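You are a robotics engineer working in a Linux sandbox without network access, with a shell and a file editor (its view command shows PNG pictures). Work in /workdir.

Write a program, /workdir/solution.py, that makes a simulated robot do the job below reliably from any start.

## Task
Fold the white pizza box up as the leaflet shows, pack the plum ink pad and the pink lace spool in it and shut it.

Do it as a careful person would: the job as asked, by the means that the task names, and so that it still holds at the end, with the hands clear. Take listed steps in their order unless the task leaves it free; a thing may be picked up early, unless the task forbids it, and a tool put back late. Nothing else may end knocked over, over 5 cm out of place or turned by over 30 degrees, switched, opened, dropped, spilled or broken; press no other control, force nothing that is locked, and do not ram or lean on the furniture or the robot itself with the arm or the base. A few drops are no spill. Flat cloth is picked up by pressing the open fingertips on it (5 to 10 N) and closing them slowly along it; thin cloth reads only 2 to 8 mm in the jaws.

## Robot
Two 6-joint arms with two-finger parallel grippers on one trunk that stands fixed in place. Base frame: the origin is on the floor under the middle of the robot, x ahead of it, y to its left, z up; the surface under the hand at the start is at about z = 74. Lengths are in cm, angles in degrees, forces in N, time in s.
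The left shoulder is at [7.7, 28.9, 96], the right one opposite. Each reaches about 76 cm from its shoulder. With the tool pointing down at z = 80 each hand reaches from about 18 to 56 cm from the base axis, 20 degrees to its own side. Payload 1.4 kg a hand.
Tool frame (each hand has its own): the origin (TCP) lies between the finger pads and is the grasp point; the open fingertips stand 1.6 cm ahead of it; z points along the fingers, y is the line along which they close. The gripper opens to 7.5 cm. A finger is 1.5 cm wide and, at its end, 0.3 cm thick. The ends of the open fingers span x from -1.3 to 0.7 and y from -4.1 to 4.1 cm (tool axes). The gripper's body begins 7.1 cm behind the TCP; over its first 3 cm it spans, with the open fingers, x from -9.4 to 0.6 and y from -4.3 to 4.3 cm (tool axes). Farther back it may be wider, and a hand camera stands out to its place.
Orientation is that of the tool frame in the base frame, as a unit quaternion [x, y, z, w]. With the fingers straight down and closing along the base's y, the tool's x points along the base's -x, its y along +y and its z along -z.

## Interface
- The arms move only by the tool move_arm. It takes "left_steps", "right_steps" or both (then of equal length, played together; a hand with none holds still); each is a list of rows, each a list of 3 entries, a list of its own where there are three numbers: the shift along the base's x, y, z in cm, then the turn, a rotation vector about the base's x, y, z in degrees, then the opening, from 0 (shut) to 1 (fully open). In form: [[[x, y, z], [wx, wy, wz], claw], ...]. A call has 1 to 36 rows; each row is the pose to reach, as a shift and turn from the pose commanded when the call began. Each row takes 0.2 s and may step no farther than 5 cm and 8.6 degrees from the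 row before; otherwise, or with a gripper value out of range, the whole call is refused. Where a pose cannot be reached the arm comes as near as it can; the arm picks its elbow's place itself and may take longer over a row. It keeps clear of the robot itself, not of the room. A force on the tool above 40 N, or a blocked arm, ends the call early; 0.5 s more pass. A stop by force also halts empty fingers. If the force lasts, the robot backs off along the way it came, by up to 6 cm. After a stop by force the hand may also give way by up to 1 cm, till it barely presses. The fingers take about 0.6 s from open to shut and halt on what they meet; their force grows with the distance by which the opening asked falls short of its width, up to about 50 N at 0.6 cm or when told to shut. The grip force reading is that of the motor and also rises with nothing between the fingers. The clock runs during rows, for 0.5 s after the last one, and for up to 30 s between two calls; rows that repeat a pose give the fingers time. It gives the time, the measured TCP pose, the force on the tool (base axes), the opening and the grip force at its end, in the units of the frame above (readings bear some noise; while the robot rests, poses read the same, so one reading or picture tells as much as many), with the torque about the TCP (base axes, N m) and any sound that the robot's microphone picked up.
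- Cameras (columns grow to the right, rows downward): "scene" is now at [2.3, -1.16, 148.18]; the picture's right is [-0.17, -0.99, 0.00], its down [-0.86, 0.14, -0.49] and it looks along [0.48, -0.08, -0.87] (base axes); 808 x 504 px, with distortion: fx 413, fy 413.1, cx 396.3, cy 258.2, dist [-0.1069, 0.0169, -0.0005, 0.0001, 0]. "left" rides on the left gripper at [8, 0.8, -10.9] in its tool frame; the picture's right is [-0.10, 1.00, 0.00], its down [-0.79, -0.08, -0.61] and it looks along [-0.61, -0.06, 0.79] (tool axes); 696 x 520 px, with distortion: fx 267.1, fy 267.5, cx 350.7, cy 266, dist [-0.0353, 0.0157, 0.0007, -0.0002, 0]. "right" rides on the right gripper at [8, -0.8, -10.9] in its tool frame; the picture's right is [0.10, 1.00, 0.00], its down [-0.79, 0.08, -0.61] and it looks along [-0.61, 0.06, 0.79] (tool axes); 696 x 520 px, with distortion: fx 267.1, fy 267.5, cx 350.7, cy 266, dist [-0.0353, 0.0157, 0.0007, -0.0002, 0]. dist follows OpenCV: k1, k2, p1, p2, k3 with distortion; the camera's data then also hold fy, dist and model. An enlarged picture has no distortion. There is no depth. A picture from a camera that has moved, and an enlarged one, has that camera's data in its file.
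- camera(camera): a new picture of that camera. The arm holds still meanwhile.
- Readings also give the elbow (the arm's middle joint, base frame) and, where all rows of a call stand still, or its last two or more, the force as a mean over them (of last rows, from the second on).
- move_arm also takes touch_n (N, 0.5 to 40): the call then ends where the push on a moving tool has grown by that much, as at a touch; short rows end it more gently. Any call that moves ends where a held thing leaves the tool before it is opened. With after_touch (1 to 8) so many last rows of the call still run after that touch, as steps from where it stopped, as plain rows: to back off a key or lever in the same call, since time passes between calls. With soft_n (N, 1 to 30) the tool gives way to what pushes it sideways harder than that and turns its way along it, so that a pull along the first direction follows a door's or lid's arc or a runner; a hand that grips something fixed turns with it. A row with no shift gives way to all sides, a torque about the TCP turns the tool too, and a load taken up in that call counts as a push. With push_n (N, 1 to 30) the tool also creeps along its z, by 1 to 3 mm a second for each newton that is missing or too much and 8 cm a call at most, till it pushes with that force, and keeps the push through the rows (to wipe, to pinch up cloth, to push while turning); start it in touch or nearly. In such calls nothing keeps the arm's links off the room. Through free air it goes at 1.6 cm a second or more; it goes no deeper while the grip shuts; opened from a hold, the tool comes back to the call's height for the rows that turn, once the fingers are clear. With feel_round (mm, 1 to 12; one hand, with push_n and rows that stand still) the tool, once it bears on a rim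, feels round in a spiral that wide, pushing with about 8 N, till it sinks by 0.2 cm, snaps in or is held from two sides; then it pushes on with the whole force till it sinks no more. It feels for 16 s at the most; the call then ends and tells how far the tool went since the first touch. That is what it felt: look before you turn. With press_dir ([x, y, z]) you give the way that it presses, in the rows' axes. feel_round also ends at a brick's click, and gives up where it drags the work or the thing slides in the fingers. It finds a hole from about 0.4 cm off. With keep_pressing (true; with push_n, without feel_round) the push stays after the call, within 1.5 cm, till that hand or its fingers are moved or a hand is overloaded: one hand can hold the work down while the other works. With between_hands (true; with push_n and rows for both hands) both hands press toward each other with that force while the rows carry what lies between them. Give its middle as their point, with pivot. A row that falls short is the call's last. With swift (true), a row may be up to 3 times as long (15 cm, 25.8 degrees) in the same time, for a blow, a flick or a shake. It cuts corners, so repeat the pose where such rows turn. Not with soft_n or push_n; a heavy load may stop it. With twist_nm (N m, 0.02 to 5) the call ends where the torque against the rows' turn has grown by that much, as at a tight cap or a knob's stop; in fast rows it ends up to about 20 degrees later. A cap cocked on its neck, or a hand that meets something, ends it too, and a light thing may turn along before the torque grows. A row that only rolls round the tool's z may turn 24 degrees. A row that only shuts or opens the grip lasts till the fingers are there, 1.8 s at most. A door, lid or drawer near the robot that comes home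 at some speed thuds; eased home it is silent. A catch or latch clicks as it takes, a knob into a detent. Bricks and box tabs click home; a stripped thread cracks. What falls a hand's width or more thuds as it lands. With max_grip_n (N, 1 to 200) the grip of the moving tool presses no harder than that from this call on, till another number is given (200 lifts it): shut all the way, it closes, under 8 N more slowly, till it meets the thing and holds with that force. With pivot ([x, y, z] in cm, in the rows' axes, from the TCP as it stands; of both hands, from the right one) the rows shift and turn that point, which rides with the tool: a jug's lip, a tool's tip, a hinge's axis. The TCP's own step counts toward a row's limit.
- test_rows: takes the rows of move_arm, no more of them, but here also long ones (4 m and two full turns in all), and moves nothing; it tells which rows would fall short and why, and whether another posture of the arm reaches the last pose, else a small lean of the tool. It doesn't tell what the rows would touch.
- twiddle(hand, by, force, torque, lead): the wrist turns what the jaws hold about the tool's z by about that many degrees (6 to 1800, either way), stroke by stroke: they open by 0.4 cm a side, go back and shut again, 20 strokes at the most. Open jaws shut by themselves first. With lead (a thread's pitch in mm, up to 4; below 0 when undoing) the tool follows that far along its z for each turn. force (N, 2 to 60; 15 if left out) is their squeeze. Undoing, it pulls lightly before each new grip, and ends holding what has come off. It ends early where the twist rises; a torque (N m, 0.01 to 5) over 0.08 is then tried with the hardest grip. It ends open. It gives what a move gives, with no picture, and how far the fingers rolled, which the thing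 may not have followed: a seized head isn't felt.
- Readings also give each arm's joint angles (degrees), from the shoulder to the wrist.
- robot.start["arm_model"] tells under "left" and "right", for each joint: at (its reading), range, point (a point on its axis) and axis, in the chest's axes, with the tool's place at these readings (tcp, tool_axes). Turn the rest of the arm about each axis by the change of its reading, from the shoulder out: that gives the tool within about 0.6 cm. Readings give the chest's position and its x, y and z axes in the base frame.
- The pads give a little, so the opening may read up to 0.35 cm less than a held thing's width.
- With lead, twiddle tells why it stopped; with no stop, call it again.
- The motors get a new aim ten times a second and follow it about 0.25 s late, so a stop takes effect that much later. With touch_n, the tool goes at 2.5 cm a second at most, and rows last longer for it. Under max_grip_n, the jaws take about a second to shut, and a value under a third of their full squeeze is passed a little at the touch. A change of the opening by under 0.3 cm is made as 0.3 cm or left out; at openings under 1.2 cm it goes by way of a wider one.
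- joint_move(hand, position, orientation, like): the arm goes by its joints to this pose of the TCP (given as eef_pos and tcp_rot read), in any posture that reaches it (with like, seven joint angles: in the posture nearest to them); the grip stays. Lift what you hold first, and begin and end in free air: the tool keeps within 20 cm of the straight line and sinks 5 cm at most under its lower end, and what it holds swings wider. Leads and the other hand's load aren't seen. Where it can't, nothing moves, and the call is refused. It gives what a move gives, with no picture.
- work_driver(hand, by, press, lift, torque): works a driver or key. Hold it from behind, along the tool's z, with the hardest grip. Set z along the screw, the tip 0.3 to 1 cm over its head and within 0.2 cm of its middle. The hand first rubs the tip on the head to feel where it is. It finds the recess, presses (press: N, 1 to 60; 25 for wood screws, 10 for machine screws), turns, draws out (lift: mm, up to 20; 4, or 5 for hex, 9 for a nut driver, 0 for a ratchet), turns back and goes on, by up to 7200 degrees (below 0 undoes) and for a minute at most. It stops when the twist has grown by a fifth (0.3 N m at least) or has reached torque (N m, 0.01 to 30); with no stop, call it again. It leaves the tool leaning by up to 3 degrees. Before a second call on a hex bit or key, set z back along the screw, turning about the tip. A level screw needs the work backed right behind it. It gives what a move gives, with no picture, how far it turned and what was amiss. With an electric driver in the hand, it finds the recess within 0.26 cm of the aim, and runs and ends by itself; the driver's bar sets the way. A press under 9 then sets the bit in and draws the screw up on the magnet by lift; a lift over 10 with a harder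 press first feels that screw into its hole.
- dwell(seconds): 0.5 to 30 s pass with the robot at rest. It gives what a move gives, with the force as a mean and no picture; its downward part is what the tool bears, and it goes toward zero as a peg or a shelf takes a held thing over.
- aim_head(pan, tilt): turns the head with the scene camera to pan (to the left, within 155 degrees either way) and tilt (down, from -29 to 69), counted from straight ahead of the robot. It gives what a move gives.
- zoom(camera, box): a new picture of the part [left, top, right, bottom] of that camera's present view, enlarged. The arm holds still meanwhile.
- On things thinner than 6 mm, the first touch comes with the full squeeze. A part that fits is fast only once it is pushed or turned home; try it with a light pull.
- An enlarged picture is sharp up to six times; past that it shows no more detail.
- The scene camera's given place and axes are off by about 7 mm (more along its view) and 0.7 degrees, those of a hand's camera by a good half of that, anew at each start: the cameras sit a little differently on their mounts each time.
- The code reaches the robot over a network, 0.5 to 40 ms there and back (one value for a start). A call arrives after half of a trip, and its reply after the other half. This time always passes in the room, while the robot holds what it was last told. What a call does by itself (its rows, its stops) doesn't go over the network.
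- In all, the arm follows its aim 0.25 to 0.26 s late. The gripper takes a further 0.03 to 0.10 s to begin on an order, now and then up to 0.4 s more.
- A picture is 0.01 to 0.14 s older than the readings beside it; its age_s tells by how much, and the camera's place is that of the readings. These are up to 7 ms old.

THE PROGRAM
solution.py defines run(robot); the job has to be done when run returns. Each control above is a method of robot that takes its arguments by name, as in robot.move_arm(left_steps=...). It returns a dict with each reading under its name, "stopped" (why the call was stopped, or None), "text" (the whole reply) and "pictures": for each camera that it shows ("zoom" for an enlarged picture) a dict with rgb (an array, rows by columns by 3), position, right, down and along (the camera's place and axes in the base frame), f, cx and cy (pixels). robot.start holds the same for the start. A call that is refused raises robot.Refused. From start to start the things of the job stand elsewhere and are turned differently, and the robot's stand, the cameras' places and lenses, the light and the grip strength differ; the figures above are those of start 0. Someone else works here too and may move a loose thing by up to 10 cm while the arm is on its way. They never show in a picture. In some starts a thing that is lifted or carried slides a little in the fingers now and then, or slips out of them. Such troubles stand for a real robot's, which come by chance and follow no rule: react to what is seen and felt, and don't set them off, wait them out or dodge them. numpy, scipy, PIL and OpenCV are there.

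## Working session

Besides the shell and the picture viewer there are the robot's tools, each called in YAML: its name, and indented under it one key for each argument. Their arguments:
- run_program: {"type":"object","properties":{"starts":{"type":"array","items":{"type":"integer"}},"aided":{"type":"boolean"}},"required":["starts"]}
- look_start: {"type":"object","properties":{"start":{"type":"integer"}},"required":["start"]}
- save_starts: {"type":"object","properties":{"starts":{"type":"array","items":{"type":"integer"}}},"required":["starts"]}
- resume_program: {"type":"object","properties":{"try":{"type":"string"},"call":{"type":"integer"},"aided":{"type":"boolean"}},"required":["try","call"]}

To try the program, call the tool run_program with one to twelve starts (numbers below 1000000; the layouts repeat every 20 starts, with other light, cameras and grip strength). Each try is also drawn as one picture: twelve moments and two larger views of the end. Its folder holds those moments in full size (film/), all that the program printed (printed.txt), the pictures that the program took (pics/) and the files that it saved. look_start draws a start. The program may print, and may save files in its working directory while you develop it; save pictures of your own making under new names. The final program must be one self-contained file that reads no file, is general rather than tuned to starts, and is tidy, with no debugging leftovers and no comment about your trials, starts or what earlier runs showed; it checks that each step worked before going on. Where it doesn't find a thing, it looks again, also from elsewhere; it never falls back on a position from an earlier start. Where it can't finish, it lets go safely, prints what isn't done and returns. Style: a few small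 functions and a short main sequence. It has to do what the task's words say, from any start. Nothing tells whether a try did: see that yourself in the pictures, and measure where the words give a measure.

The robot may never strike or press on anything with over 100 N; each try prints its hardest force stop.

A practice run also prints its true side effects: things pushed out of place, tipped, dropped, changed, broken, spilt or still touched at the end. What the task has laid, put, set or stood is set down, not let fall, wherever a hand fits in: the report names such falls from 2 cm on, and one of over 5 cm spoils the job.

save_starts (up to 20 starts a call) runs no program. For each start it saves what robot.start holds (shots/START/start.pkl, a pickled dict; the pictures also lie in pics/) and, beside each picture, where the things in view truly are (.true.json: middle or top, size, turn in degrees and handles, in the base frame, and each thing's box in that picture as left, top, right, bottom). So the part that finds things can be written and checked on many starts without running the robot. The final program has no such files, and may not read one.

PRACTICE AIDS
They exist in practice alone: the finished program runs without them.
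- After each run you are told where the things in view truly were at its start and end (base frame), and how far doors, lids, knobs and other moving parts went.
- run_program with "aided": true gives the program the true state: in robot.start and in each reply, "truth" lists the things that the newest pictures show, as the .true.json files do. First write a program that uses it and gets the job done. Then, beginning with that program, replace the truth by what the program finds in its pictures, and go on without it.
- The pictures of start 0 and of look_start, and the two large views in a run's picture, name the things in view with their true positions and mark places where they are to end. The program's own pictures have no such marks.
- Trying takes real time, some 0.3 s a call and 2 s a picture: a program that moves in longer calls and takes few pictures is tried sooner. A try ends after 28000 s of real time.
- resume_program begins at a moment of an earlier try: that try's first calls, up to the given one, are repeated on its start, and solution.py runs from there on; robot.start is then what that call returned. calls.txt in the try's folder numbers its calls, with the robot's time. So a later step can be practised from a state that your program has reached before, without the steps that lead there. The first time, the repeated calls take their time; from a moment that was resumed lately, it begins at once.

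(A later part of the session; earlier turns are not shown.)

```bash
cd /workdir && cat src/e_folding.py
```

```text
# ---------------------------------------------------------------- the tray

def hold_down(cell, hand, u, v, lean, force, tilt=0):
    """Pins the blank to the table with the shut fingers."""
    R = attitude(90 * SIGN[hand], lean, tilt)
    cell.go(hand, cell.swing(hand, cell.way((u, v, 9), R)))
    cell.make_sure()
    cell.go(hand, [cell.way((u, v, 1.0), R)])
    cell.touch(hand, cell.way((u, v, CARD), R))
    cell.go(hand, [cell.way((u, v, CARD - 0.05), R, force=force)], cm=0.4)
    return [cell.way((u, v, w), R) for w in (0.2, 1.0)], [cell.way((u, v, 9), R)]


def stop_holding(cell, hand, hold):
    cell.park(OTHER[hand])
    cell.go(hand, hold[0], cm=0.5)
    cell.go(hand, hold[1])
    cell.park(hand)


def flick(cell, hand, hinge, outward, length, azimuth, lean, push, top, step):
    """Lifts a panel that lies flat by pressing a finger's pad against its cut edge and swinging it up."""
    R, finger = facing(azimuth, lean, 5, outward)

    def at(angle, out=0.1, up=0.0, push=0.0, down=0.0):
        c, n = cs(angle)
        bending = np.interp(angle, (0, 13, 40), (0, 29, 41)) / length if push else 0
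        point = hinge + (length + out) * (c * outward + n * UP) + up * UP
        return cell.way(point, R, 6, finger, -push * outward + ((bending - push * n) / c - down) * UP)

    cell.go(hand, cell.swing(hand, at(0, -0.8, 8)) + [at(0, -0.8, 1)])
    cell.touch(hand, at(0, -0.8, CARD))
    cell.go(hand, [at(0, -0.8, 0.8), at(0, 0.9, 0.8), at(0, 0.8, 0.2), at(0, 0.7, down=4)], cm=0.6)
    cell.go(hand, [at(0, push=newton, down=4) for newton in np.linspace(1, push, 7)], cm=1)
    cell.go(hand, [at(angle, push=push * (1 + angle / 100)) for angle in np.arange(0, top + 1, step)], cm=2)
    cell.go(hand, [at(top, 0, push=push / 2), at(top, 0), at(top - 15, 2.5, 1), at(top - 15, 2.5, 7)], cm=2)


def lift_side(cell, s, attempt):
    hand = "left" if s > 0 else "right"
    hold = hold_down(cell, OTHER[hand], -6.5 * s, 0, 38, (6 * s, 0, -19), tilt=10)
    flick(cell, hand, (8.65 * s, 0.3 * SIGN[hand], 0), s * X, 4.8, 90 * SIGN[hand], 38, 13 + 2 * attempt, 44, 4)
    stop_holding(cell, OTHER[hand], hold)
    cell.look(**{SIDE[s]: 20})


def raise_side(cell, s, attempt):
    """Pushes a lifted side over, well beyond upright, so that it springs back to upright."""
    hand, start, top = "left" if s > 0 else "right", cell.angles[SIDE[s]], 149 + 2 * attempt
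    R, finger = facing(90 * SIGN[hand], 38, 0, s * X)

    def at(angle, out=0.0, up=0.0, push=0.0):
        c, n = cs(angle)
        edge = np.array([4.8 * c + 0.14 * n + 0.55, max(4.8 * n - 0.85, 0.15)])
        face = np.array([3.8 * c + 0.14 * n + 0.25, 0.14 + 3.8 * n - 0.14 * c])
        u, w = edge + np.interp(angle, (80, 110), (0, 1)) * (face - edge)
        direction = -s * X if angle < 90 else -s * n * X + c * UP
        point = (s * (8.65 + u + out), 0.3 * SIGN[hand], w + up)
        return cell.way(point, R, np.interp(angle, (30, 100), (0, OPEN)), -finger, push * direction)

    def needed(angle):
        return min(np.interp(angle, (45, 70, 135, 150), (10.5, 6.5, 6.5, 10)), 3 + (angle - start) * (0.5 if start < 35 else 0.12))

    hold = hold_down(cell, OTHER[hand], -6.5 if s > 0 else 2.5, 0 if s > 0 else 1, 38, (6 * s, 0, -19), tilt=10 if s > 0 else 6)
    cell.go(hand, cell.swing(hand, at(start, 1.0, 7)) + [at(start, 1.0, 2.5)])
    cell.go(hand, [at(start, 1.0), at(start, push=3)], cm=1.2)
    cell.go(hand, [at(angle, push=needed(angle)) for angle in [*np.arange(start + 10, top, 10), top]], cm=1)
    cell.wait(8)
    cell.go(hand, [at(angle) for angle in np.linspace(top - 12, 82, 5)] + [at(82, 0.8), at(82, 0.8, 6)], cm=1.5)
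    stop_holding(cell, OTHER[hand], hold)
    cell.look(**{SIDE[s]: 89, ear_name(s, "left"): -20, ear_name(s, "right"): -20})


def ear_name(s, hand):
    return f"{SIDE[s]} {'front' if hand == 'left' else 'back'} ear"


def fold_ear(cell, s, hand, attempt):
    """Grips an ear from above and twists it in."""
    t, wall, now = SIGN[hand], cell.angles[SIDE[s]], cell.angles[ear_name(s, hand)]
    start, top = max(now, 0 if s > 0 else 22), 144 + 5 * attempt

    def at(angle, opening=0.0, up=0.0, loose=0.0):
        along, across = (np.array([-s * n, t * c, 0]) for c, n in (cs(angle), cs(angle + 90)))
        azimuth = math.degrees(math.atan2(along[1], along[0]))
        R, out = (attitude(azimuth, 20), 4.7) if s > 0 else (attitude(azimuth + 180), 3.0)
        crease = np.array([s * (8.65 + 2.3 * cs(91 + loose * (wall - 91))[0]), t * 7.58, 2.4 + up])
        return cell.way(crease + out * along + loose * 3 * cs(now - start)[1] * across, R, opening)

    hold = hold_down(cell, OTHER[hand], 0, -15.5 * t, 30, (0, 0, -8))
    cell.go(hand, cell.swing(hand, at(start, 7, 6, 1)) + [at(start, 7, 0, 1)])
    cell.go(hand, [at(start, 7 * share, 0, share) for share in (0.8, 0.6, 0.4, 0.2, 0, 0, 0, 0)], max_grip_n=20)
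    cell.go(hand, [at(angle) for angle in np.linspace(start, top, 19)], deg=8)
    cell.wait(6)
    cell.go(hand, [at(angle) for angle in np.linspace(top, 88, 8)] + [at(88, 2.5)] * 4 + [at(88, 2.5, 6)], deg=8)
    stop_holding(cell, OTHER[hand], hold)
    cell.look(SIDE[s], **{ear_name(s, hand): 84})


def before_front(cell, v, w, opening, tilt, side, force=(0, 0), u=-1, lean=17):
    """The left hand across the front wall, with its outer (1) or inner (-1) fingertip at v, w."""
    R, outer = facing(180, lean, tilt, Y)
    return cell.way((u, v, w), R, opening, side * outer, (0, *force))


def hold_for_front(cell):
    return hold_down(cell, "right", 0, -4.5, 38, (0, 4, -16))


def lift_front(cell, attempt):
    hold = hold_for_front(cell)
    flick(cell, "left", (0, 7.9, 0), Y, 10.05, 180, 25, 13 + 2 * attempt, 30, 2.5)
    stop_holding(cell, "right", hold)
    cell.look("front", top=22)


def raise_front(cell, attempt):
    """Slides a finger under the lifted front and swings it up against the ears."""
    def at(v, w, force=(0, 0)):
        return before_front(cell, v, w, 3.5, 30, 1, force)

    def rising(angle):
        (c, n), length = cs(angle), np.interp(angle, (13, 45), (9.7, 9.3))
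        return at(6.9 + length * c, length * n - 1.7, 4.5 * np.array(cs(angle + 110)))

    hold = hold_for_front(cell)
    cell.go("left", cell.swing("left", at(19.5, 8)))
    cell.go("left", [at(19.5, 4), at(19.5, 0.5), at(17.5, 0.5), at(16.3, 0.5, (-2, 0))], cm=1.2)
    cell.go("left", [rising(angle) for angle in (*range(15, 41, 5), *range(46, 101, 6))], cm=1.2)
    cell.go("left", [at(9, 7.5), at(14, 7), at(17, 7), at(18, 12)], cm=1.5)
    stop_holding(cell, "right", hold)
    cell.look("top", front=50)


def roll_front(cell, attempt):
    """Bends the front wall's top over the ears and presses the inner wall home."""
    def at(v, w, opening, tilt, force=(0, 0)):
        return before_front(cell, v, w, opening, tilt, -1, force)

    def on_inner(top, inner, r, push, slide):
        (c1, n1), (c, n) = cs(top), cs(top + inner)
        return 7.9 - 0.68 * n1 - r * n + 0.14 * c, 4.96 + 0.68 * c1 + r * c + 0.14 * n, (-push * c - slide * n, slide * c - push * n)

    def pressing(top, inner, r, push, slide, opening, tilt):
        v, w, force = on_inner(top, inner, r, push, slide)
        return [at(v + 0.2, w, opening, tilt, force)] * 2

    def closing(inner):
        (v, w, force), tilt = on_inner(88, inner, 3.5, 8, 4), np.interp(inner, (35, 60, 82), (20, 10, 0))
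        return [at(v, w, (8.1 - v) / cs(tilt)[0], tilt, (0, force[1]))] * 3

    hold = hold_for_front(cell)
    cell.go("left", cell.swing("left", at(18, 12, 5, 20)) + [at(18, 6.2, 5, 20)])
    cell.go("left", [at(13, 6.2, 5, 20), at(10.5, 6.4, 5, 20, (-2, 0)), at(8.5, 6.6, 6, 22, (-4, 0))], cm=1.2)
    for top, push in ((40, 9), (55, 14), (70, 17), (85, 19), (92, 21)):
        cell.go("left", pressing(top, 10, 1.3, push, 0.15 * push, 7, 24), cm=0.6)
    cell.wait(3)
    for inner, r, push in ((15, 2.0, 16), (25, 2.8, 12), (35, 3.4, 10)):
        cell.go("left", pressing(90, inner, r, push, 0.8 * push, 6, 22), cm=0.6)
    for inner in (45, 60, 72, 82):
        cell.go("left", closing(inner), cm=0.6)
    for opening in (1.7, 1.3, 0.9, 0.55):
        cell.go("left", [before_front(cell, 7.56, 1.3, opening, 0, 0, (0, -3))] * 4, max_grip_n=200)
    cell.go("left", [before_front(cell, 7.56, w, 4.5, 0, 0) for w in (1.3, 1.3, 1.3, 1.3, 1.3, 12)])
    stop_holding(cell, "right", hold)
    cell.look(front=90, top=80, inner=100, far=89, near=89)


def drag(cell, place):
    """Slides the blank over the table under two fingertips, which trail behind the wrists."""
    start = place_of(cell.box)
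    u = np.clip(39 - (start[0] + place[0]) / 2, -3.5, 3.5)
    spots = {"left": (u, 5.5), "right": (u, -15.5)}

    def spot(hand, place):
        return np.array([*place[:2], 0]) + turn(place[2] * UP) @ (*spots[hand], 0)

    def at(hand, share, w, pull=0.0, push=0.0):
        shift = spot(hand, place) - spot(hand, start)
        ahead = shift / max(np.linalg.norm(shift), 1.0)
        R = turn(13 * np.cross(UP, ahead)) @ attitude(115 * SIGN[hand], 16)
        return way_in(WORLD, spot(hand, start + share * (place - start)) + w * UP, R, force=pull * ahead - push * UP)

    cell.move({hand: cell.swing(hand, at(hand, 0, 9)) for hand in HANDS})
    cell.make_sure()
    cell.move({hand: [at(hand, 0, 1)] for hand in HANDS})
    for hand in HANDS:
        cell.touch(hand, at(hand, 0, CARD))
    cell.move({hand: [at(hand, share, CARD, 5, 9) for share in np.linspace(0, 1, 11)] + [at(hand, 1, CARD, 5, 9), at(hand, 1, CARD, 0, 4)]
               for hand in HANDS}, cm=1.2)
    cell.move({hand: [at(hand, 1, w) for w in (1, 9)] for hand in HANDS})
    cell.park(*HANDS)
    cell.box = box_at(*place)
    cell.look()


# ---------------------------------------------------------------- the lid

def on_front(cell, opening=0.0, w=1.3, box=None):
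    return way_in(box or cell.box, (-1, 7.56, w), attitude(180, 10), opening)


def pinch_front(cell):
    """The left hand takes the tray by its front wall."""
    if not cell.pinching:
        cell.go("left", cell.swing("left", on_front(cell, 4, 10)))
        cell.make_sure()
        cell.go("left", [on_front(cell, 4)] + [on_front(cell)] * 5, max_grip_n=200)
        cell.pinching = True
    cell.go("left", [on_front(cell)])


def release_front(cell):
    if cell.pinching:
        cell.go("left", [on_front(cell, 3)] * 3 + [on_front(cell, 3, 10)])
        cell.pinching = False
        cell.park("left")
        cell.look()


def carry(cell, place):
    pinch_front(cell)
    cell.go("left", [on_front(cell, box=box_at(*stop)) for stop in np.linspace(place_of(cell.box), place, 6)[1:]], cm=1.5, deg=4)
    cell.box = box_at(*place)
    cell.look("back", "lid")


def behind(cell, v, w, tilt, opening=0.0, force=(0, 0), side=1):
    """The right hand lying flat behind the box, with its lower fingertip at v, w."""
    R, lower = facing(180, 12, tilt, -Y)
    return cell.way((0, v, w), R, opening, side * lower, (0, *force))


def outside_lid(back, lid, r, out):
    """The point (v, w) that lies r along the lid and out beyond its middle layer, and the lid's normal."""
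    (cb, nb), (c, n) = cs(back), cs(back + lid)
    return np.array([-7.9 - 4.8 * cb - r * c - out * n, 0.14 + 4.8 * nb + r * n - out * c]), np.array([n, c])


def raise_back(cell, attempt):
    """Tips the tray forward to get the right hand under the lid, and pushes the back wall upright."""
    def tipped(angle):
        R, edge = turn(-angle * X), np.array([0, 8.04, 0])
        return on_front(cell, box=(cell.box[0] + cell.box[1] @ (edge - R @ edge), cell.box[1] @ R))

    def on_lid(back, lid, r, tilt=72, out=0.0, push=0.0, slide=0.0):
        point, normal = outside_lid(back, lid, r, 0.3 + out)
        return behind(cell, *point, tilt, force=push * normal + slide * normal[::-1] * [-1, 1])

    pinch_front(cell)
    cell.go("left", [tipped(angle) for angle in (5, 10, 15)], deg=3)
    cell.go("right", cell.swing("right", behind(cell, -38, 14, 65)) + [behind(cell, -36, 6.5, 72), behind(cell, -27.5, 6.5, 72)])
    cell.move({"left": [tipped(angle) for angle in (12, 8, 4, 0)], "right": [on_lid(12, 12, 16), on_lid(15, 15, 16)]}, cm=1.5, deg=3)
    cell.go("right", [on_lid(25, 20, 16, push=1.5), on_lid(35, 25, 16, push=1.5)], cm=2)
    cell.go("right", [on_lid(back, 25, r, push=30 / (r + 4.5), slide=-1) for back, r in ((45, 10), (50, 7), (55, 4))], cm=2)
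    cell.go("right", [on_lid(back, 25, 3.5, 65, push=4.5) for back in (64, 73, 82, 91)], cm=1)
    cell.wait(7)
    cell.go("right", [on_lid(back, 20, 3.5, 70) for back in (80, 65, 50)]
            + [on_lid(45, 20, 3.5, 70, 3), behind(cell, -32, 9, 65), cell.way((0, -34, 20), attitude(200, 20))], cm=2)
    cell.park("right")
    cell.look(back=43, lid=3)


def astride(cell, panel, angles, point, heading, flip, opening):
    """Fingers on both faces of a panel; the point and the fingers' heading are those on the flat blank."""
    R, t = folded({**cell.angles, **angles})[panel]
    along = np.array([*cs(heading), 0])
    return cell.way(R @ (*point, 0) + t, R @ np.column_stack([np.cross(flip * UP, along), flip * UP, along]), opening)


def fold_wing(cell, s, attempt):
    """Grips a wing from the lid's end and twists it in."""
    wing, back, lid = SIDE[s] + " wing", cell.angles["back"], cell.angles["lid"]
    start, top, r, heading = max(15, cell.angles[wing]), 152, 2.8, 90 + 15 * s
    rest = 0.66 * (top - 14)

    def at(angle, opening=0.0, out=0.0, loose=0.0, share=1.0):
        now = {"lid": lid + share * (60 - back - lid), wing: angle}
        way = astride(cell, wing, now, (s * (8.2 + r), -24.2) - out * np.array(cs(heading)), heading, s, opening)
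        slack = r * (cs(angle)[1] - cs(cell.angles[wing])[1])
        return way._replace(p=way.p - loose * slack * cell.box[1] @ folded(cell.angles)["lid"][0][:, 2])

    pinch_front(cell)
    cell.go("right", cell.swing("right", at(start, 7, 4.5, 1, 0)) + [at(start, 7, 0, 1, 0)])
    cell.go("right", [at(start, 7 * share, 0, share, 0) for share in (1, 0.75, 0.5, 0.25, 0, 0, 0)], max_grip_n=200)
    cell.go("right", [at(start + share * (top - start), share=share) for share in np.linspace(0, 1, 20)], deg=8)
    cell.wait(7)
    cell.go("right", [at(angle) for angle in np.linspace(top, rest, 9)] + [at(rest, 2.5)] * 4 + [at(rest, 2.5, 5.5)], deg=8)
    cell.park("right")
    cell.look("back", "lid", **{wing: 90})


def fold_flap(cell, attempt):
    """Bends the flap just so far that it stays springy: it holds the lid shut by pressing on the front wall."""
    start, top = np.array([cell.angles[name] for name in ("back", "lid", "flap")]), 105 + 5 * attempt
    bent, rest = np.array([40, 0, top]), np.array([start[0], 5, 0.66 * (top - 14)])

    def at(angles, opening=0.0, out=0.0):
        return astride(cell, "flap", dict(zip(("back", "lid", "flap"), angles)), (1, -29.1 - out), 58, 1, opening)

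    pinch_front(cell)
    cell.go("right", cell.swing("right", at(start, 6, 4.5)) + [at(start, 6)] + [at(start)] * 5, max_grip_n=200)
    cell.go("right", [at(angles) for angles in np.linspace(start, bent, 19)], cm=2)
    cell.wait(7)
    cell.go("right", [at(angles) for angles in np.linspace(bent, rest, 9)] + [at(rest, 4)] * 4 + [at(rest, 4, 5)], cm=2)
    cell.park("right")
    cell.look("back", "lid", flap=60)


def shut(cell, attempt):
    """The right hand swings back wall and lid over; the left backs the tray, then tucks the flap in."""
    def backing(push=0.0, v=8.04, w=4.3, opening=1.0):
        return before_front(cell, v, w, opening, 65, 1, (-push, 0), 0, 12)

    def lifting(back, lid, r, push=0.0, out=0.0):
        return behind(cell, *(outside_lid(back, lid, r, 0.4 + out)[0] - OPEN * np.array(cs(72))), 72, OPEN, (push, -push / 2))

    def swinging(lid, push, down):
        c, n = cs(lid)
        tilt = math.degrees(math.acos(-(0.14 - 0.14 * c + 1.14 * n) / OPEN)) - lid
        return behind(cell, -8.04, 3.8, tilt, OPEN, (push, -down))

    def tucking(lid, flap, out=0.0, push=0.0):
        R, t = folded({"back": 90, "lid": lid, "flap": flap})["flap"]
        _, v, w = R @ (0, -30.3, -0.45) + t
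        return before_front(cell, v + out, w, 0, 65, 0, (-push, 0), 0, 12)

    release_front(cell)
    back, lid, flap = (cell.angles[name] for name in ("back", "lid", "flap"))
    cell.go("left", cell.swing("left", before_front(cell, 12, 9, 1, 40, 1, u=0, lean=12)))
    cell.make_sure()
    cell.go("right", cell.swing("right", behind(cell, -34, 12, 60, OPEN)))
    cell.move({"left": [backing(v=10, w=3.5), backing(v=8.2)],
               "right": [behind(cell, -32, 5, 72, OPEN), behind(cell, -24, 2.8, 72, OPEN), lifting(back, lid, 9, out=0.3)]}, cm=2)
    path = ((50, 2, 8.7, 0.5), (58, 4, 8.4, 1), (66, 6, 8.1, 1.5), (74, 8, 7.8, 2), (82, 10, 7.5, 2), (90, 13, 7.1, 2.5), (90, 22, 6.6, 2.5))
    cell.move({"left": [backing(stop[3]) for stop in path], "right": [lifting(*stop) for stop in path]})
    cell.go("right", [swinging(angle, 3, 2.5) for angle in (28, 34, 40, 44, 48, 52, 56, 60, 65)], cm=0.5, deg=4)
    cell.move({"left": [backing(2), backing(), backing(v=9, opening=0), backing(v=11, w=6, opening=0), tucking(65, flap, 3.5), tucking(65, flap, 1)],
               "right": [swinging(65, 2, 3), swinging(65, 0, 3)]}, cm=1.2)
    shares = np.linspace(0, 1, 7)
    cell.move({"left": [tucking(65, flap + (100 - flap) * share, push=4 * share) for share in shares],
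               "right": [swinging(65, 4 * share, 2) for share in shares]})
    lids = (68, 71, 74, 77, 80)
    cell.move({"left": [tucking(angle, 100 - (angle - 65) / 4, push=4) for angle in lids], "right": [swinging(angle, 4, 4) for angle in lids]})
    cell.move({"left": [tucking(80, 96, push=2), tucking(80, 96), tucking(80, 95, 0.5), tucking(80, 95, 3), before_front(cell, 14, 12, 1, 40, 1)],
               "right": [swinging(80, 1, 5), swinging(80, -1, 6), swinging(80, 0, 6)]}, cm=1.5)
    cell.go("right", [swinging(angle, 1, down) for angle, down in ((83, 7), (86, 8), (89, 10), (92, 12), (92, 14))], cm=0.5, deg=4)
    cell.wait(8)
    cell.go("right", [behind(cell, -8.2, 3.8, 8, OPEN, (0, -8)), behind(cell, -8.5, 4.2, 8, OPEN), behind(cell, -9.3, 5, 8, OPEN),
                      behind(cell, -22, 16, 30, OPEN)], cm=1)
    cell.park(*HANDS)
    cell.wait(5)
    cell.angles["flap"] = 88
    cell.look(back=88, lid=92)
```

```bash
cd /workdir && cat src/g_main.py src/f_packing.py src/d_survey.py
```

```text
# ---------------------------------------------------------------- the job

Step = namedtuple("Step", "what act limits")


def tray_steps():
    for s in (-1, 1):
        yield Step(f"lift the {SIDE[s]} side", partial(lift_side, s=s), {SIDE[s]: (9, 125)})
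    for s, side in SIDE.items():
        yield Step(f"stand the {side} side up", partial(raise_side, s=s), {side: (85, 105)})
    for hand in HANDS:
        for s in SIDE:
            yield Step(f"fold the {ear_name(s, hand)} in", partial(fold_ear, s=s, hand=hand), {ear_name(s, hand): (74, 110)})
    yield Step("lift the front", lift_front, {"front+top": (12, 250)})
    yield Step("raise the front wall", raise_front, {"front": (30, 125)})
    yield Step("lock the inner wall", roll_front, {"front": (84, 96), "top+inner": (165, 195)})


def lid_steps():
    yield Step("raise the back wall", raise_back, {"back": (30, 100)})
    for s in (-1, 1):
        yield Step(f"fold the {SIDE[s]} wing in", partial(fold_wing, s=s), {SIDE[s] + " wing": (83, 110)})
    yield Step("fold the flap in", fold_flap, {"flap": (50, 100)})


def withdraw(cell):
    """Lets go of whatever the hands hold and takes them away, the right one first."""
    cell.pinching = False
    for hand in HANDS[::-1]:
        p, R = cell.model[hand].tool(joints(hand, *cell.read(hand)))
        here = Way(p + 0.2 * UP, R, cell.width(hand), TIP, np.zeros(3))
        loose = here._replace(opening=min(here.opening + 2, OPEN))
        back = loose._replace(p=p - 7 * R[:, 2] + UP)
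        if p[2] < TABLE + 20:
            with suppress(Stopped):
                cell.go(hand, [here, loose, loose, loose, back, back._replace(p=np.r_[back.p[:2], max(back.p[2], TABLE + 14)])], cm=2)
        with suppress(Stopped):
            cell.park(hand)


def is_done(cell, step):
    return all(low <= sum(cell.angles[name] for name in names.split("+")) <= high for names, (low, high) in step.limits.items())


def achieve(cell, step, shift):
    """Brings the box to where the arms have room for a step, and does it till it is seen to be done."""
    for attempt in range(4):
        if is_done(cell, step):
            return
        act = partial(step.act, attempt=attempt)
        try:
            for _ in range(3):
                place = Rehearsal(cell, act).best_place()
                if abs(place - place_of(cell.box)).max() < 0.1:
                    break
                shift(cell, place)
            act(cell)
        except Stopped:
            withdraw(cell)
            with suppress(Stopped):
                cell.look(*"+".join(step.limits).split("+"))
    if not is_done(cell, step):
        raise Unfinished(step.what)


def persist(cell, what, attempt):
    """Repeats an attempt till it says that it has worked."""
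    for _ in range(5):
        try:
            if attempt():
                return
        except Stopped:
            withdraw(cell)
    raise Unfinished(what)


def clear_away(cell, item):
    if SIGN[item.hand] * locate(cell, item)[1] > item.keep_off:
        return True
    put_aside(cell, item)
    return False


def stow(cell, item):
    cell.look()
    if in_tray(cell, locate(cell, item)):
        return True
    pack(cell, item)
    return False


def prepare(cell):
    persist(cell, "find the flat box", partial(survey, cell))
    for hand in HANDS:
        persist(cell, f"measure the {hand} arm", partial(calibrate, cell, hand))
    for item in (PAD, SPOOL):
        persist(cell, f"move the {item.name} out of the way", partial(clear_away, cell, item))


def do_job(cell):
    for step in tray_steps():
        achieve(cell, step, drag)
    for step in lid_steps():
        achieve(cell, step, carry)
    release_front(cell)
    for item in (PAD, SPOOL):
        persist(cell, f"pack the {item.name}", partial(stow, cell, item))
    achieve(cell, Step("shut the lid", shut, {"back": (80, 100), "lid": (84, 110)}), carry)


def run(robot):
    cell = Cell(robot)
    try:
        prepare(cell)
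        do_job(cell)
    except Unfinished as step:
        withdraw(cell)
        print(f"Not done: {step}, and what comes after it.")


# ---------------------------------------------------------------- the items

SPOTS = {PAD.name: (2.6, 1.9), SPOOL.name: (-2.6, -4.3)}
GRIP_HEIGHT = 0.4


def in_tray(cell, place):
    return abs((np.array([*place[:2], TABLE]) - cell.box[0]) @ cell.box[1]).max() < 7


def hand_view(cell, hand):
    cam = Camera(cell.call("camera", camera=hand)["pictures"][hand])
    return cell.model[hand].camera(cam, cell.read(hand))


def locate(cell, item):
    """Looks for an item on its side of the table, then all over it, then from the hands."""
    def area(*sides):
        return cell.picture(np.array([(x, y, TABLE) for x in (22, 62) for y in sides]))

    s = SIGN[item.hand]
    for view in (lambda: area(12 * s, 52 * s), lambda: area(-22, 22), lambda: hand_view(cell, item.hand),
                 lambda: area(-12 * s, -52 * s), lambda: hand_view(cell, OTHER[item.hand])):
        place = find_item(view(), item)
        if place is not None:
            cell.items[item.name] = (item, place)
            return place
    raise Stopped(f"the {item.name} is not in sight")


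def over_item(cell, item, place, w, opening):
    """The hand upright over an item's middle, its fingertips w above the table."""
    def margin(way):
        q = joints(item.hand, *cell.model[item.hand].order(way))
        return min(np.minimum(q - LIMITS[:, 0], LIMITS[:, 1] - q).min(), 12)

    turns = (0, 180) if item is PAD else (0, 30, 60)
    azimuths = [(place[2] + 90) % 180 - 90 + 90 * SIGN[item.hand] if item is PAD else 90 * SIGN[item.hand]]
    options = [attitude(azimuths[0] + SIGN[item.hand] * more, 0, tilt) for tilt in (0, 5, -5, 10, -10) for more in turns]
    R = max(options, key=lambda R: margin(way_in(WORLD, (*place[:2], 1), R)))
    return way_in(WORLD, np.array([*place[:2], w]) + 0.9 * R[:, 0], R, opening)


def pick(cell, item):
    hand, place = item.hand, locate(cell, item)
    for _ in range(4):
        cell.go(hand, cell.swing(hand, over_item(cell, item, place, 8, OPEN)))
        cell.go(hand, [over_item(cell, item, place, 4.5, OPEN)] * 2)
        before, place = place, find_item(hand_view(cell, hand), item, place)
        if place is None:
            raise Stopped(f"the {item.name} is gone")
        if math.dist(place[:2], before[:2]) < 1.5:
            break
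    cell.go(hand, [over_item(cell, item, place, w, OPEN) for w in (3, GRIP_HEIGHT, GRIP_HEIGHT)], cm=1)
    cell.go(hand, [over_item(cell, item, place, GRIP_HEIGHT, 0)] * 7, max_grip_n=14)
    check_grip(cell, item)
    del cell.items[item.name]
    return place


def check_grip(cell, item):
    if abs(cell.width(item.hand) - item.width) > 0.8:
        raise Stopped(f"the {item.name} is not in the fingers")


def low_route(cell, stops):
    """Points (x, y, height) along these stops, just high enough to clear the box and the other item."""
    points = np.vstack([np.linspace(a, b, int(math.dist(a, b) / 1.5) + 2) for a, b in zip(stops, stops[1:])])
    tops = np.vstack([rim_of(cell.box, cell.angles), *([*place[:2], TABLE + item.height] for item, place in cell.items.values())])
    near = np.linalg.norm(points[:, None] - tops[:, :2], axis=2) < 6.5
    return np.column_stack([points, np.where(near, tops[:, 2] - TABLE, 0).max(1) + 1.3])


def bring(cell, item, start, stops, end, level):
    """Carries the item that is held from start by the stops to end, and sets it down there."""
    hand, first, last = item.hand, over_item(cell, item, start, GRIP_HEIGHT, 0), over_item(cell, item, end, GRIP_HEIGHT + level, 0)
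    route = low_route(cell, [start[:2], *stops, end[:2]])
    turns = np.linspace(joints(hand, first.p, first.R)[5], joints(hand, last.p, last.R)[5], len(route))
    ways = []
    for (x, y, w), share, roll in zip(route, np.linspace(0, 1, len(route)), turns):
        q = joints(hand, first.p + (x - start[0], y - start[1], 0), first.R)
        R = links(hand, np.r_[q[:5], roll]).R if share < 1 else last.R
        ways.append(way_in(WORLD, np.array([x, y, w + GRIP_HEIGHT]) + 0.9 * R[:, 0], R))
    cell.go(hand, ways, cm=2)
    check_grip(cell, item)
    cell.go(hand, [last._replace(p=last.p + 0.8 * UP)], cm=1.5)
    check_grip(cell, item)
    cell.go(hand, [last._replace(force=-3 * UP)] * 2, cm=0.4)
    cell.go(hand, [last._replace(opening=item.width + 1.3)] * 4 + [last._replace(p=last.p + 9 * UP, opening=item.width + 1.3)], cm=1.5)
    cell.park(hand)


def put_aside(cell, item):
    """Moves an item that lies where the blank is to be folded to a bare spot beside that."""
    start, s = pick(cell, item), SIGN[item.hand]
    x, y = GRID[..., 0], GRID[..., 1]
    merit = np.minimum(cell.bare, 6) - 0.03 * abs(x - start[0]) - abs(s * y - 35) / 4 - 9 * ((x > 52) | (x < cell.table_edge + 4) | (x < 28))
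    end = np.array([*GRID[np.unravel_index(merit.argmax(), merit.shape)][:2], 0])
    bring(cell, item, start, [], end, 0)


def pack(cell, item):
    def on_table(u, v):
        return (cell.box[0] + cell.box[1] @ (u, v, 0))[:2]

    start = pick(cell, item)
    stops = [on_table(-15.5, v) for v in (-24, -6)] if ((start[:2] - cell.box[0][:2]) @ cell.box[1][:2, 1]) < -15 else []
    bring(cell, item, start, stops, np.array([*on_table(*SPOTS[item.name]), place_of(cell.box)[2]]), CARD)


# ---------------------------------------------------------------- getting to know the room and the arms

# Poses of the left hand for looking at the blank: x and y from its middle, height, azimuth, lean, tilt.
VIEWS = ((-6, 8, 13, 170, -5, 0), (-6, 12, 10, 150, 0, 15), (-8, 8, 8, 120, 35, -10), (0, 12, 8, 82, 35, 10), (-2, 8, 11, 82, 0, -45),
         (-10, -8, 9, 82, 35, -20), (2, -10, 8, 82, 30, -10), (-2, -12, 10, 105, 35, 30), (0, 14, 11, 150, 20, 50), (2, 16, 11, 180, 5, 50),
         (0, 10, 8, 210, 35, 10), (0, 8, 8, 225, 20, -10), (-2, 0, 11, 225, -5, 45), (-8, -10, 8, 220, 5, 0))


def survey(cell):
    """Finds the blank and takes it as the measure of where the head's camera truly is."""
    cell.park(*HANDS)
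    for pan, tilt in ((5, 63), (0, 68), (18, 56), (-18, 56)):
        cell.call("aim_head", pan=pan, tilt=tilt)
        cell.eye = Camera(cell.call("camera", camera="scene")["pictures"]["scene"])
        place, fit = find_blank(cell.eye.from_above(cell.evidence(cell.eye)))
        if fit > 0.55:
            break
    else:
        return False
    cell.box = box_at(*place)
    map_table(cell)
    cell.look()
    cam, _, _ = fit_flat(cell.picture(corners(cell.box, {})), cell.box[0], cell.box, (8, 4, 2, 2), 0.8, 0.8)
    cell.eye = cell.eye.at(cam.p, cam.R)
    cell.table_edge = corners(cell.box, {})[:, 0].min()
    map_table(cell)
    return True


def map_table(cell):
    """Maps the white things that stand beyond the blank, and where the table is bare."""
    white = cell.eye.from_above(cell.evidence(cell.eye))
    red, green, _ = cell.eye.from_above(cell.eye.image).transpose(2, 0, 1) + 1
    outline = (FACES @ cell.box[1].T + cell.box[0] - GRID[0, 0])[..., 1::-1] / CELL
    blank = cv2.dilate(fill(np.zeros(white.shape, np.uint8), outline, 1), np.ones((5, 5))) > 0
    redness = red / green
    beyond = (GRID[..., 0] > cell.box[0][0] + 8) & ~blank & (white > 0) & (redness < np.median(redness[blank]) + 0.07)
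    cell.obstacles = cv2.morphologyEx(cv2.morphologyEx(beyond.astype(np.uint8), cv2.MORPH_CLOSE, np.ones((3, 3))), cv2.MORPH_OPEN, np.ones((17, 17)))
    cell.distances = CELL * (cv2.distanceTransform(1 - cell.obstacles, cv2.DIST_L2, 5) - cv2.distanceTransform(cell.obstacles, cv2.DIST_L2, 5))
    wood = (white < 0) & (redness < np.median(redness[white < 0]) + 0.08)
    cell.bare = CELL * cv2.distanceTransform(cv2.medianBlur((wood | blank).astype(np.uint8), 3), cv2.DIST_L2, 5)


def sight_of_blank(cell, hand, cam, read, reaches):
    """What a picture from the hand tells of its camera's true place; None if the blank's rim is not found."""
    model, q = cell.model[hand], joints(hand, *read)
    centre = model.tool(q)[0]
    seen, firmness, hits = fit_flat(model.camera(cam, read), centre, cell.box, reaches, reaches[0] / 12, reaches[0] / 6)
    spread = np.linalg.inv(firmness + 1e-3 * np.eye(6)) + np.diag(np.repeat([0.08, 0.12], 3) ** 2)
    return (cam, read, q, seen, centre, np.linalg.cholesky(np.linalg.inv(spread)).T) if hits > 40 else None


def calibrate(cell, hand):
    """Learns how far the arm's readings are off by looking at the flat blank from several sides."""
    model, s = cell.model[hand], SIGN[hand]
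    middle = np.array([np.clip(cell.box[0][0], 37, 44), cell.box[0][1] / 2 - 3 + 3 * (s > 0), 0])
    pictures, fingertips, sights = [], [], []
    for x, y, w, azimuth, lean, tilt in VIEWS:
        way = way_in(WORLD, middle + (x, s * y, w), attitude(s * azimuth, lean, s * tilt), OPEN)
        with suppress(Stopped):
            cell.go(hand, cell.swing(hand, way) + [way] * 2, cm=4.5, deg=8.4)
        cam, read = Camera(cell.call("camera", camera=hand)["pictures"][hand]), cell.read(hand)
        pictures.append((cam, read))
        tips = finger_corners(cam, read, cell.width(hand))
        fingertips += [(cam, read, *tips)] if tips else []
        sights += filter(None, [sight_of_blank(cell, hand, cam, read, (50, 30, 16, 8, 4, 2)[min(2 * len(sights), 2):])])
        model.learn(fingertips, sights)
    cell.park(hand)
    sights = list(filter(None, (sight_of_blank(cell, hand, cam, read, (8, 4, 2)) for cam, read in pictures)))
    misfit = model.learn(fingertips, sights)
    return cell.look() < 0.3 and len(sights) > len(VIEWS) // 2 and np.median(abs(misfit)) < 1.5
```

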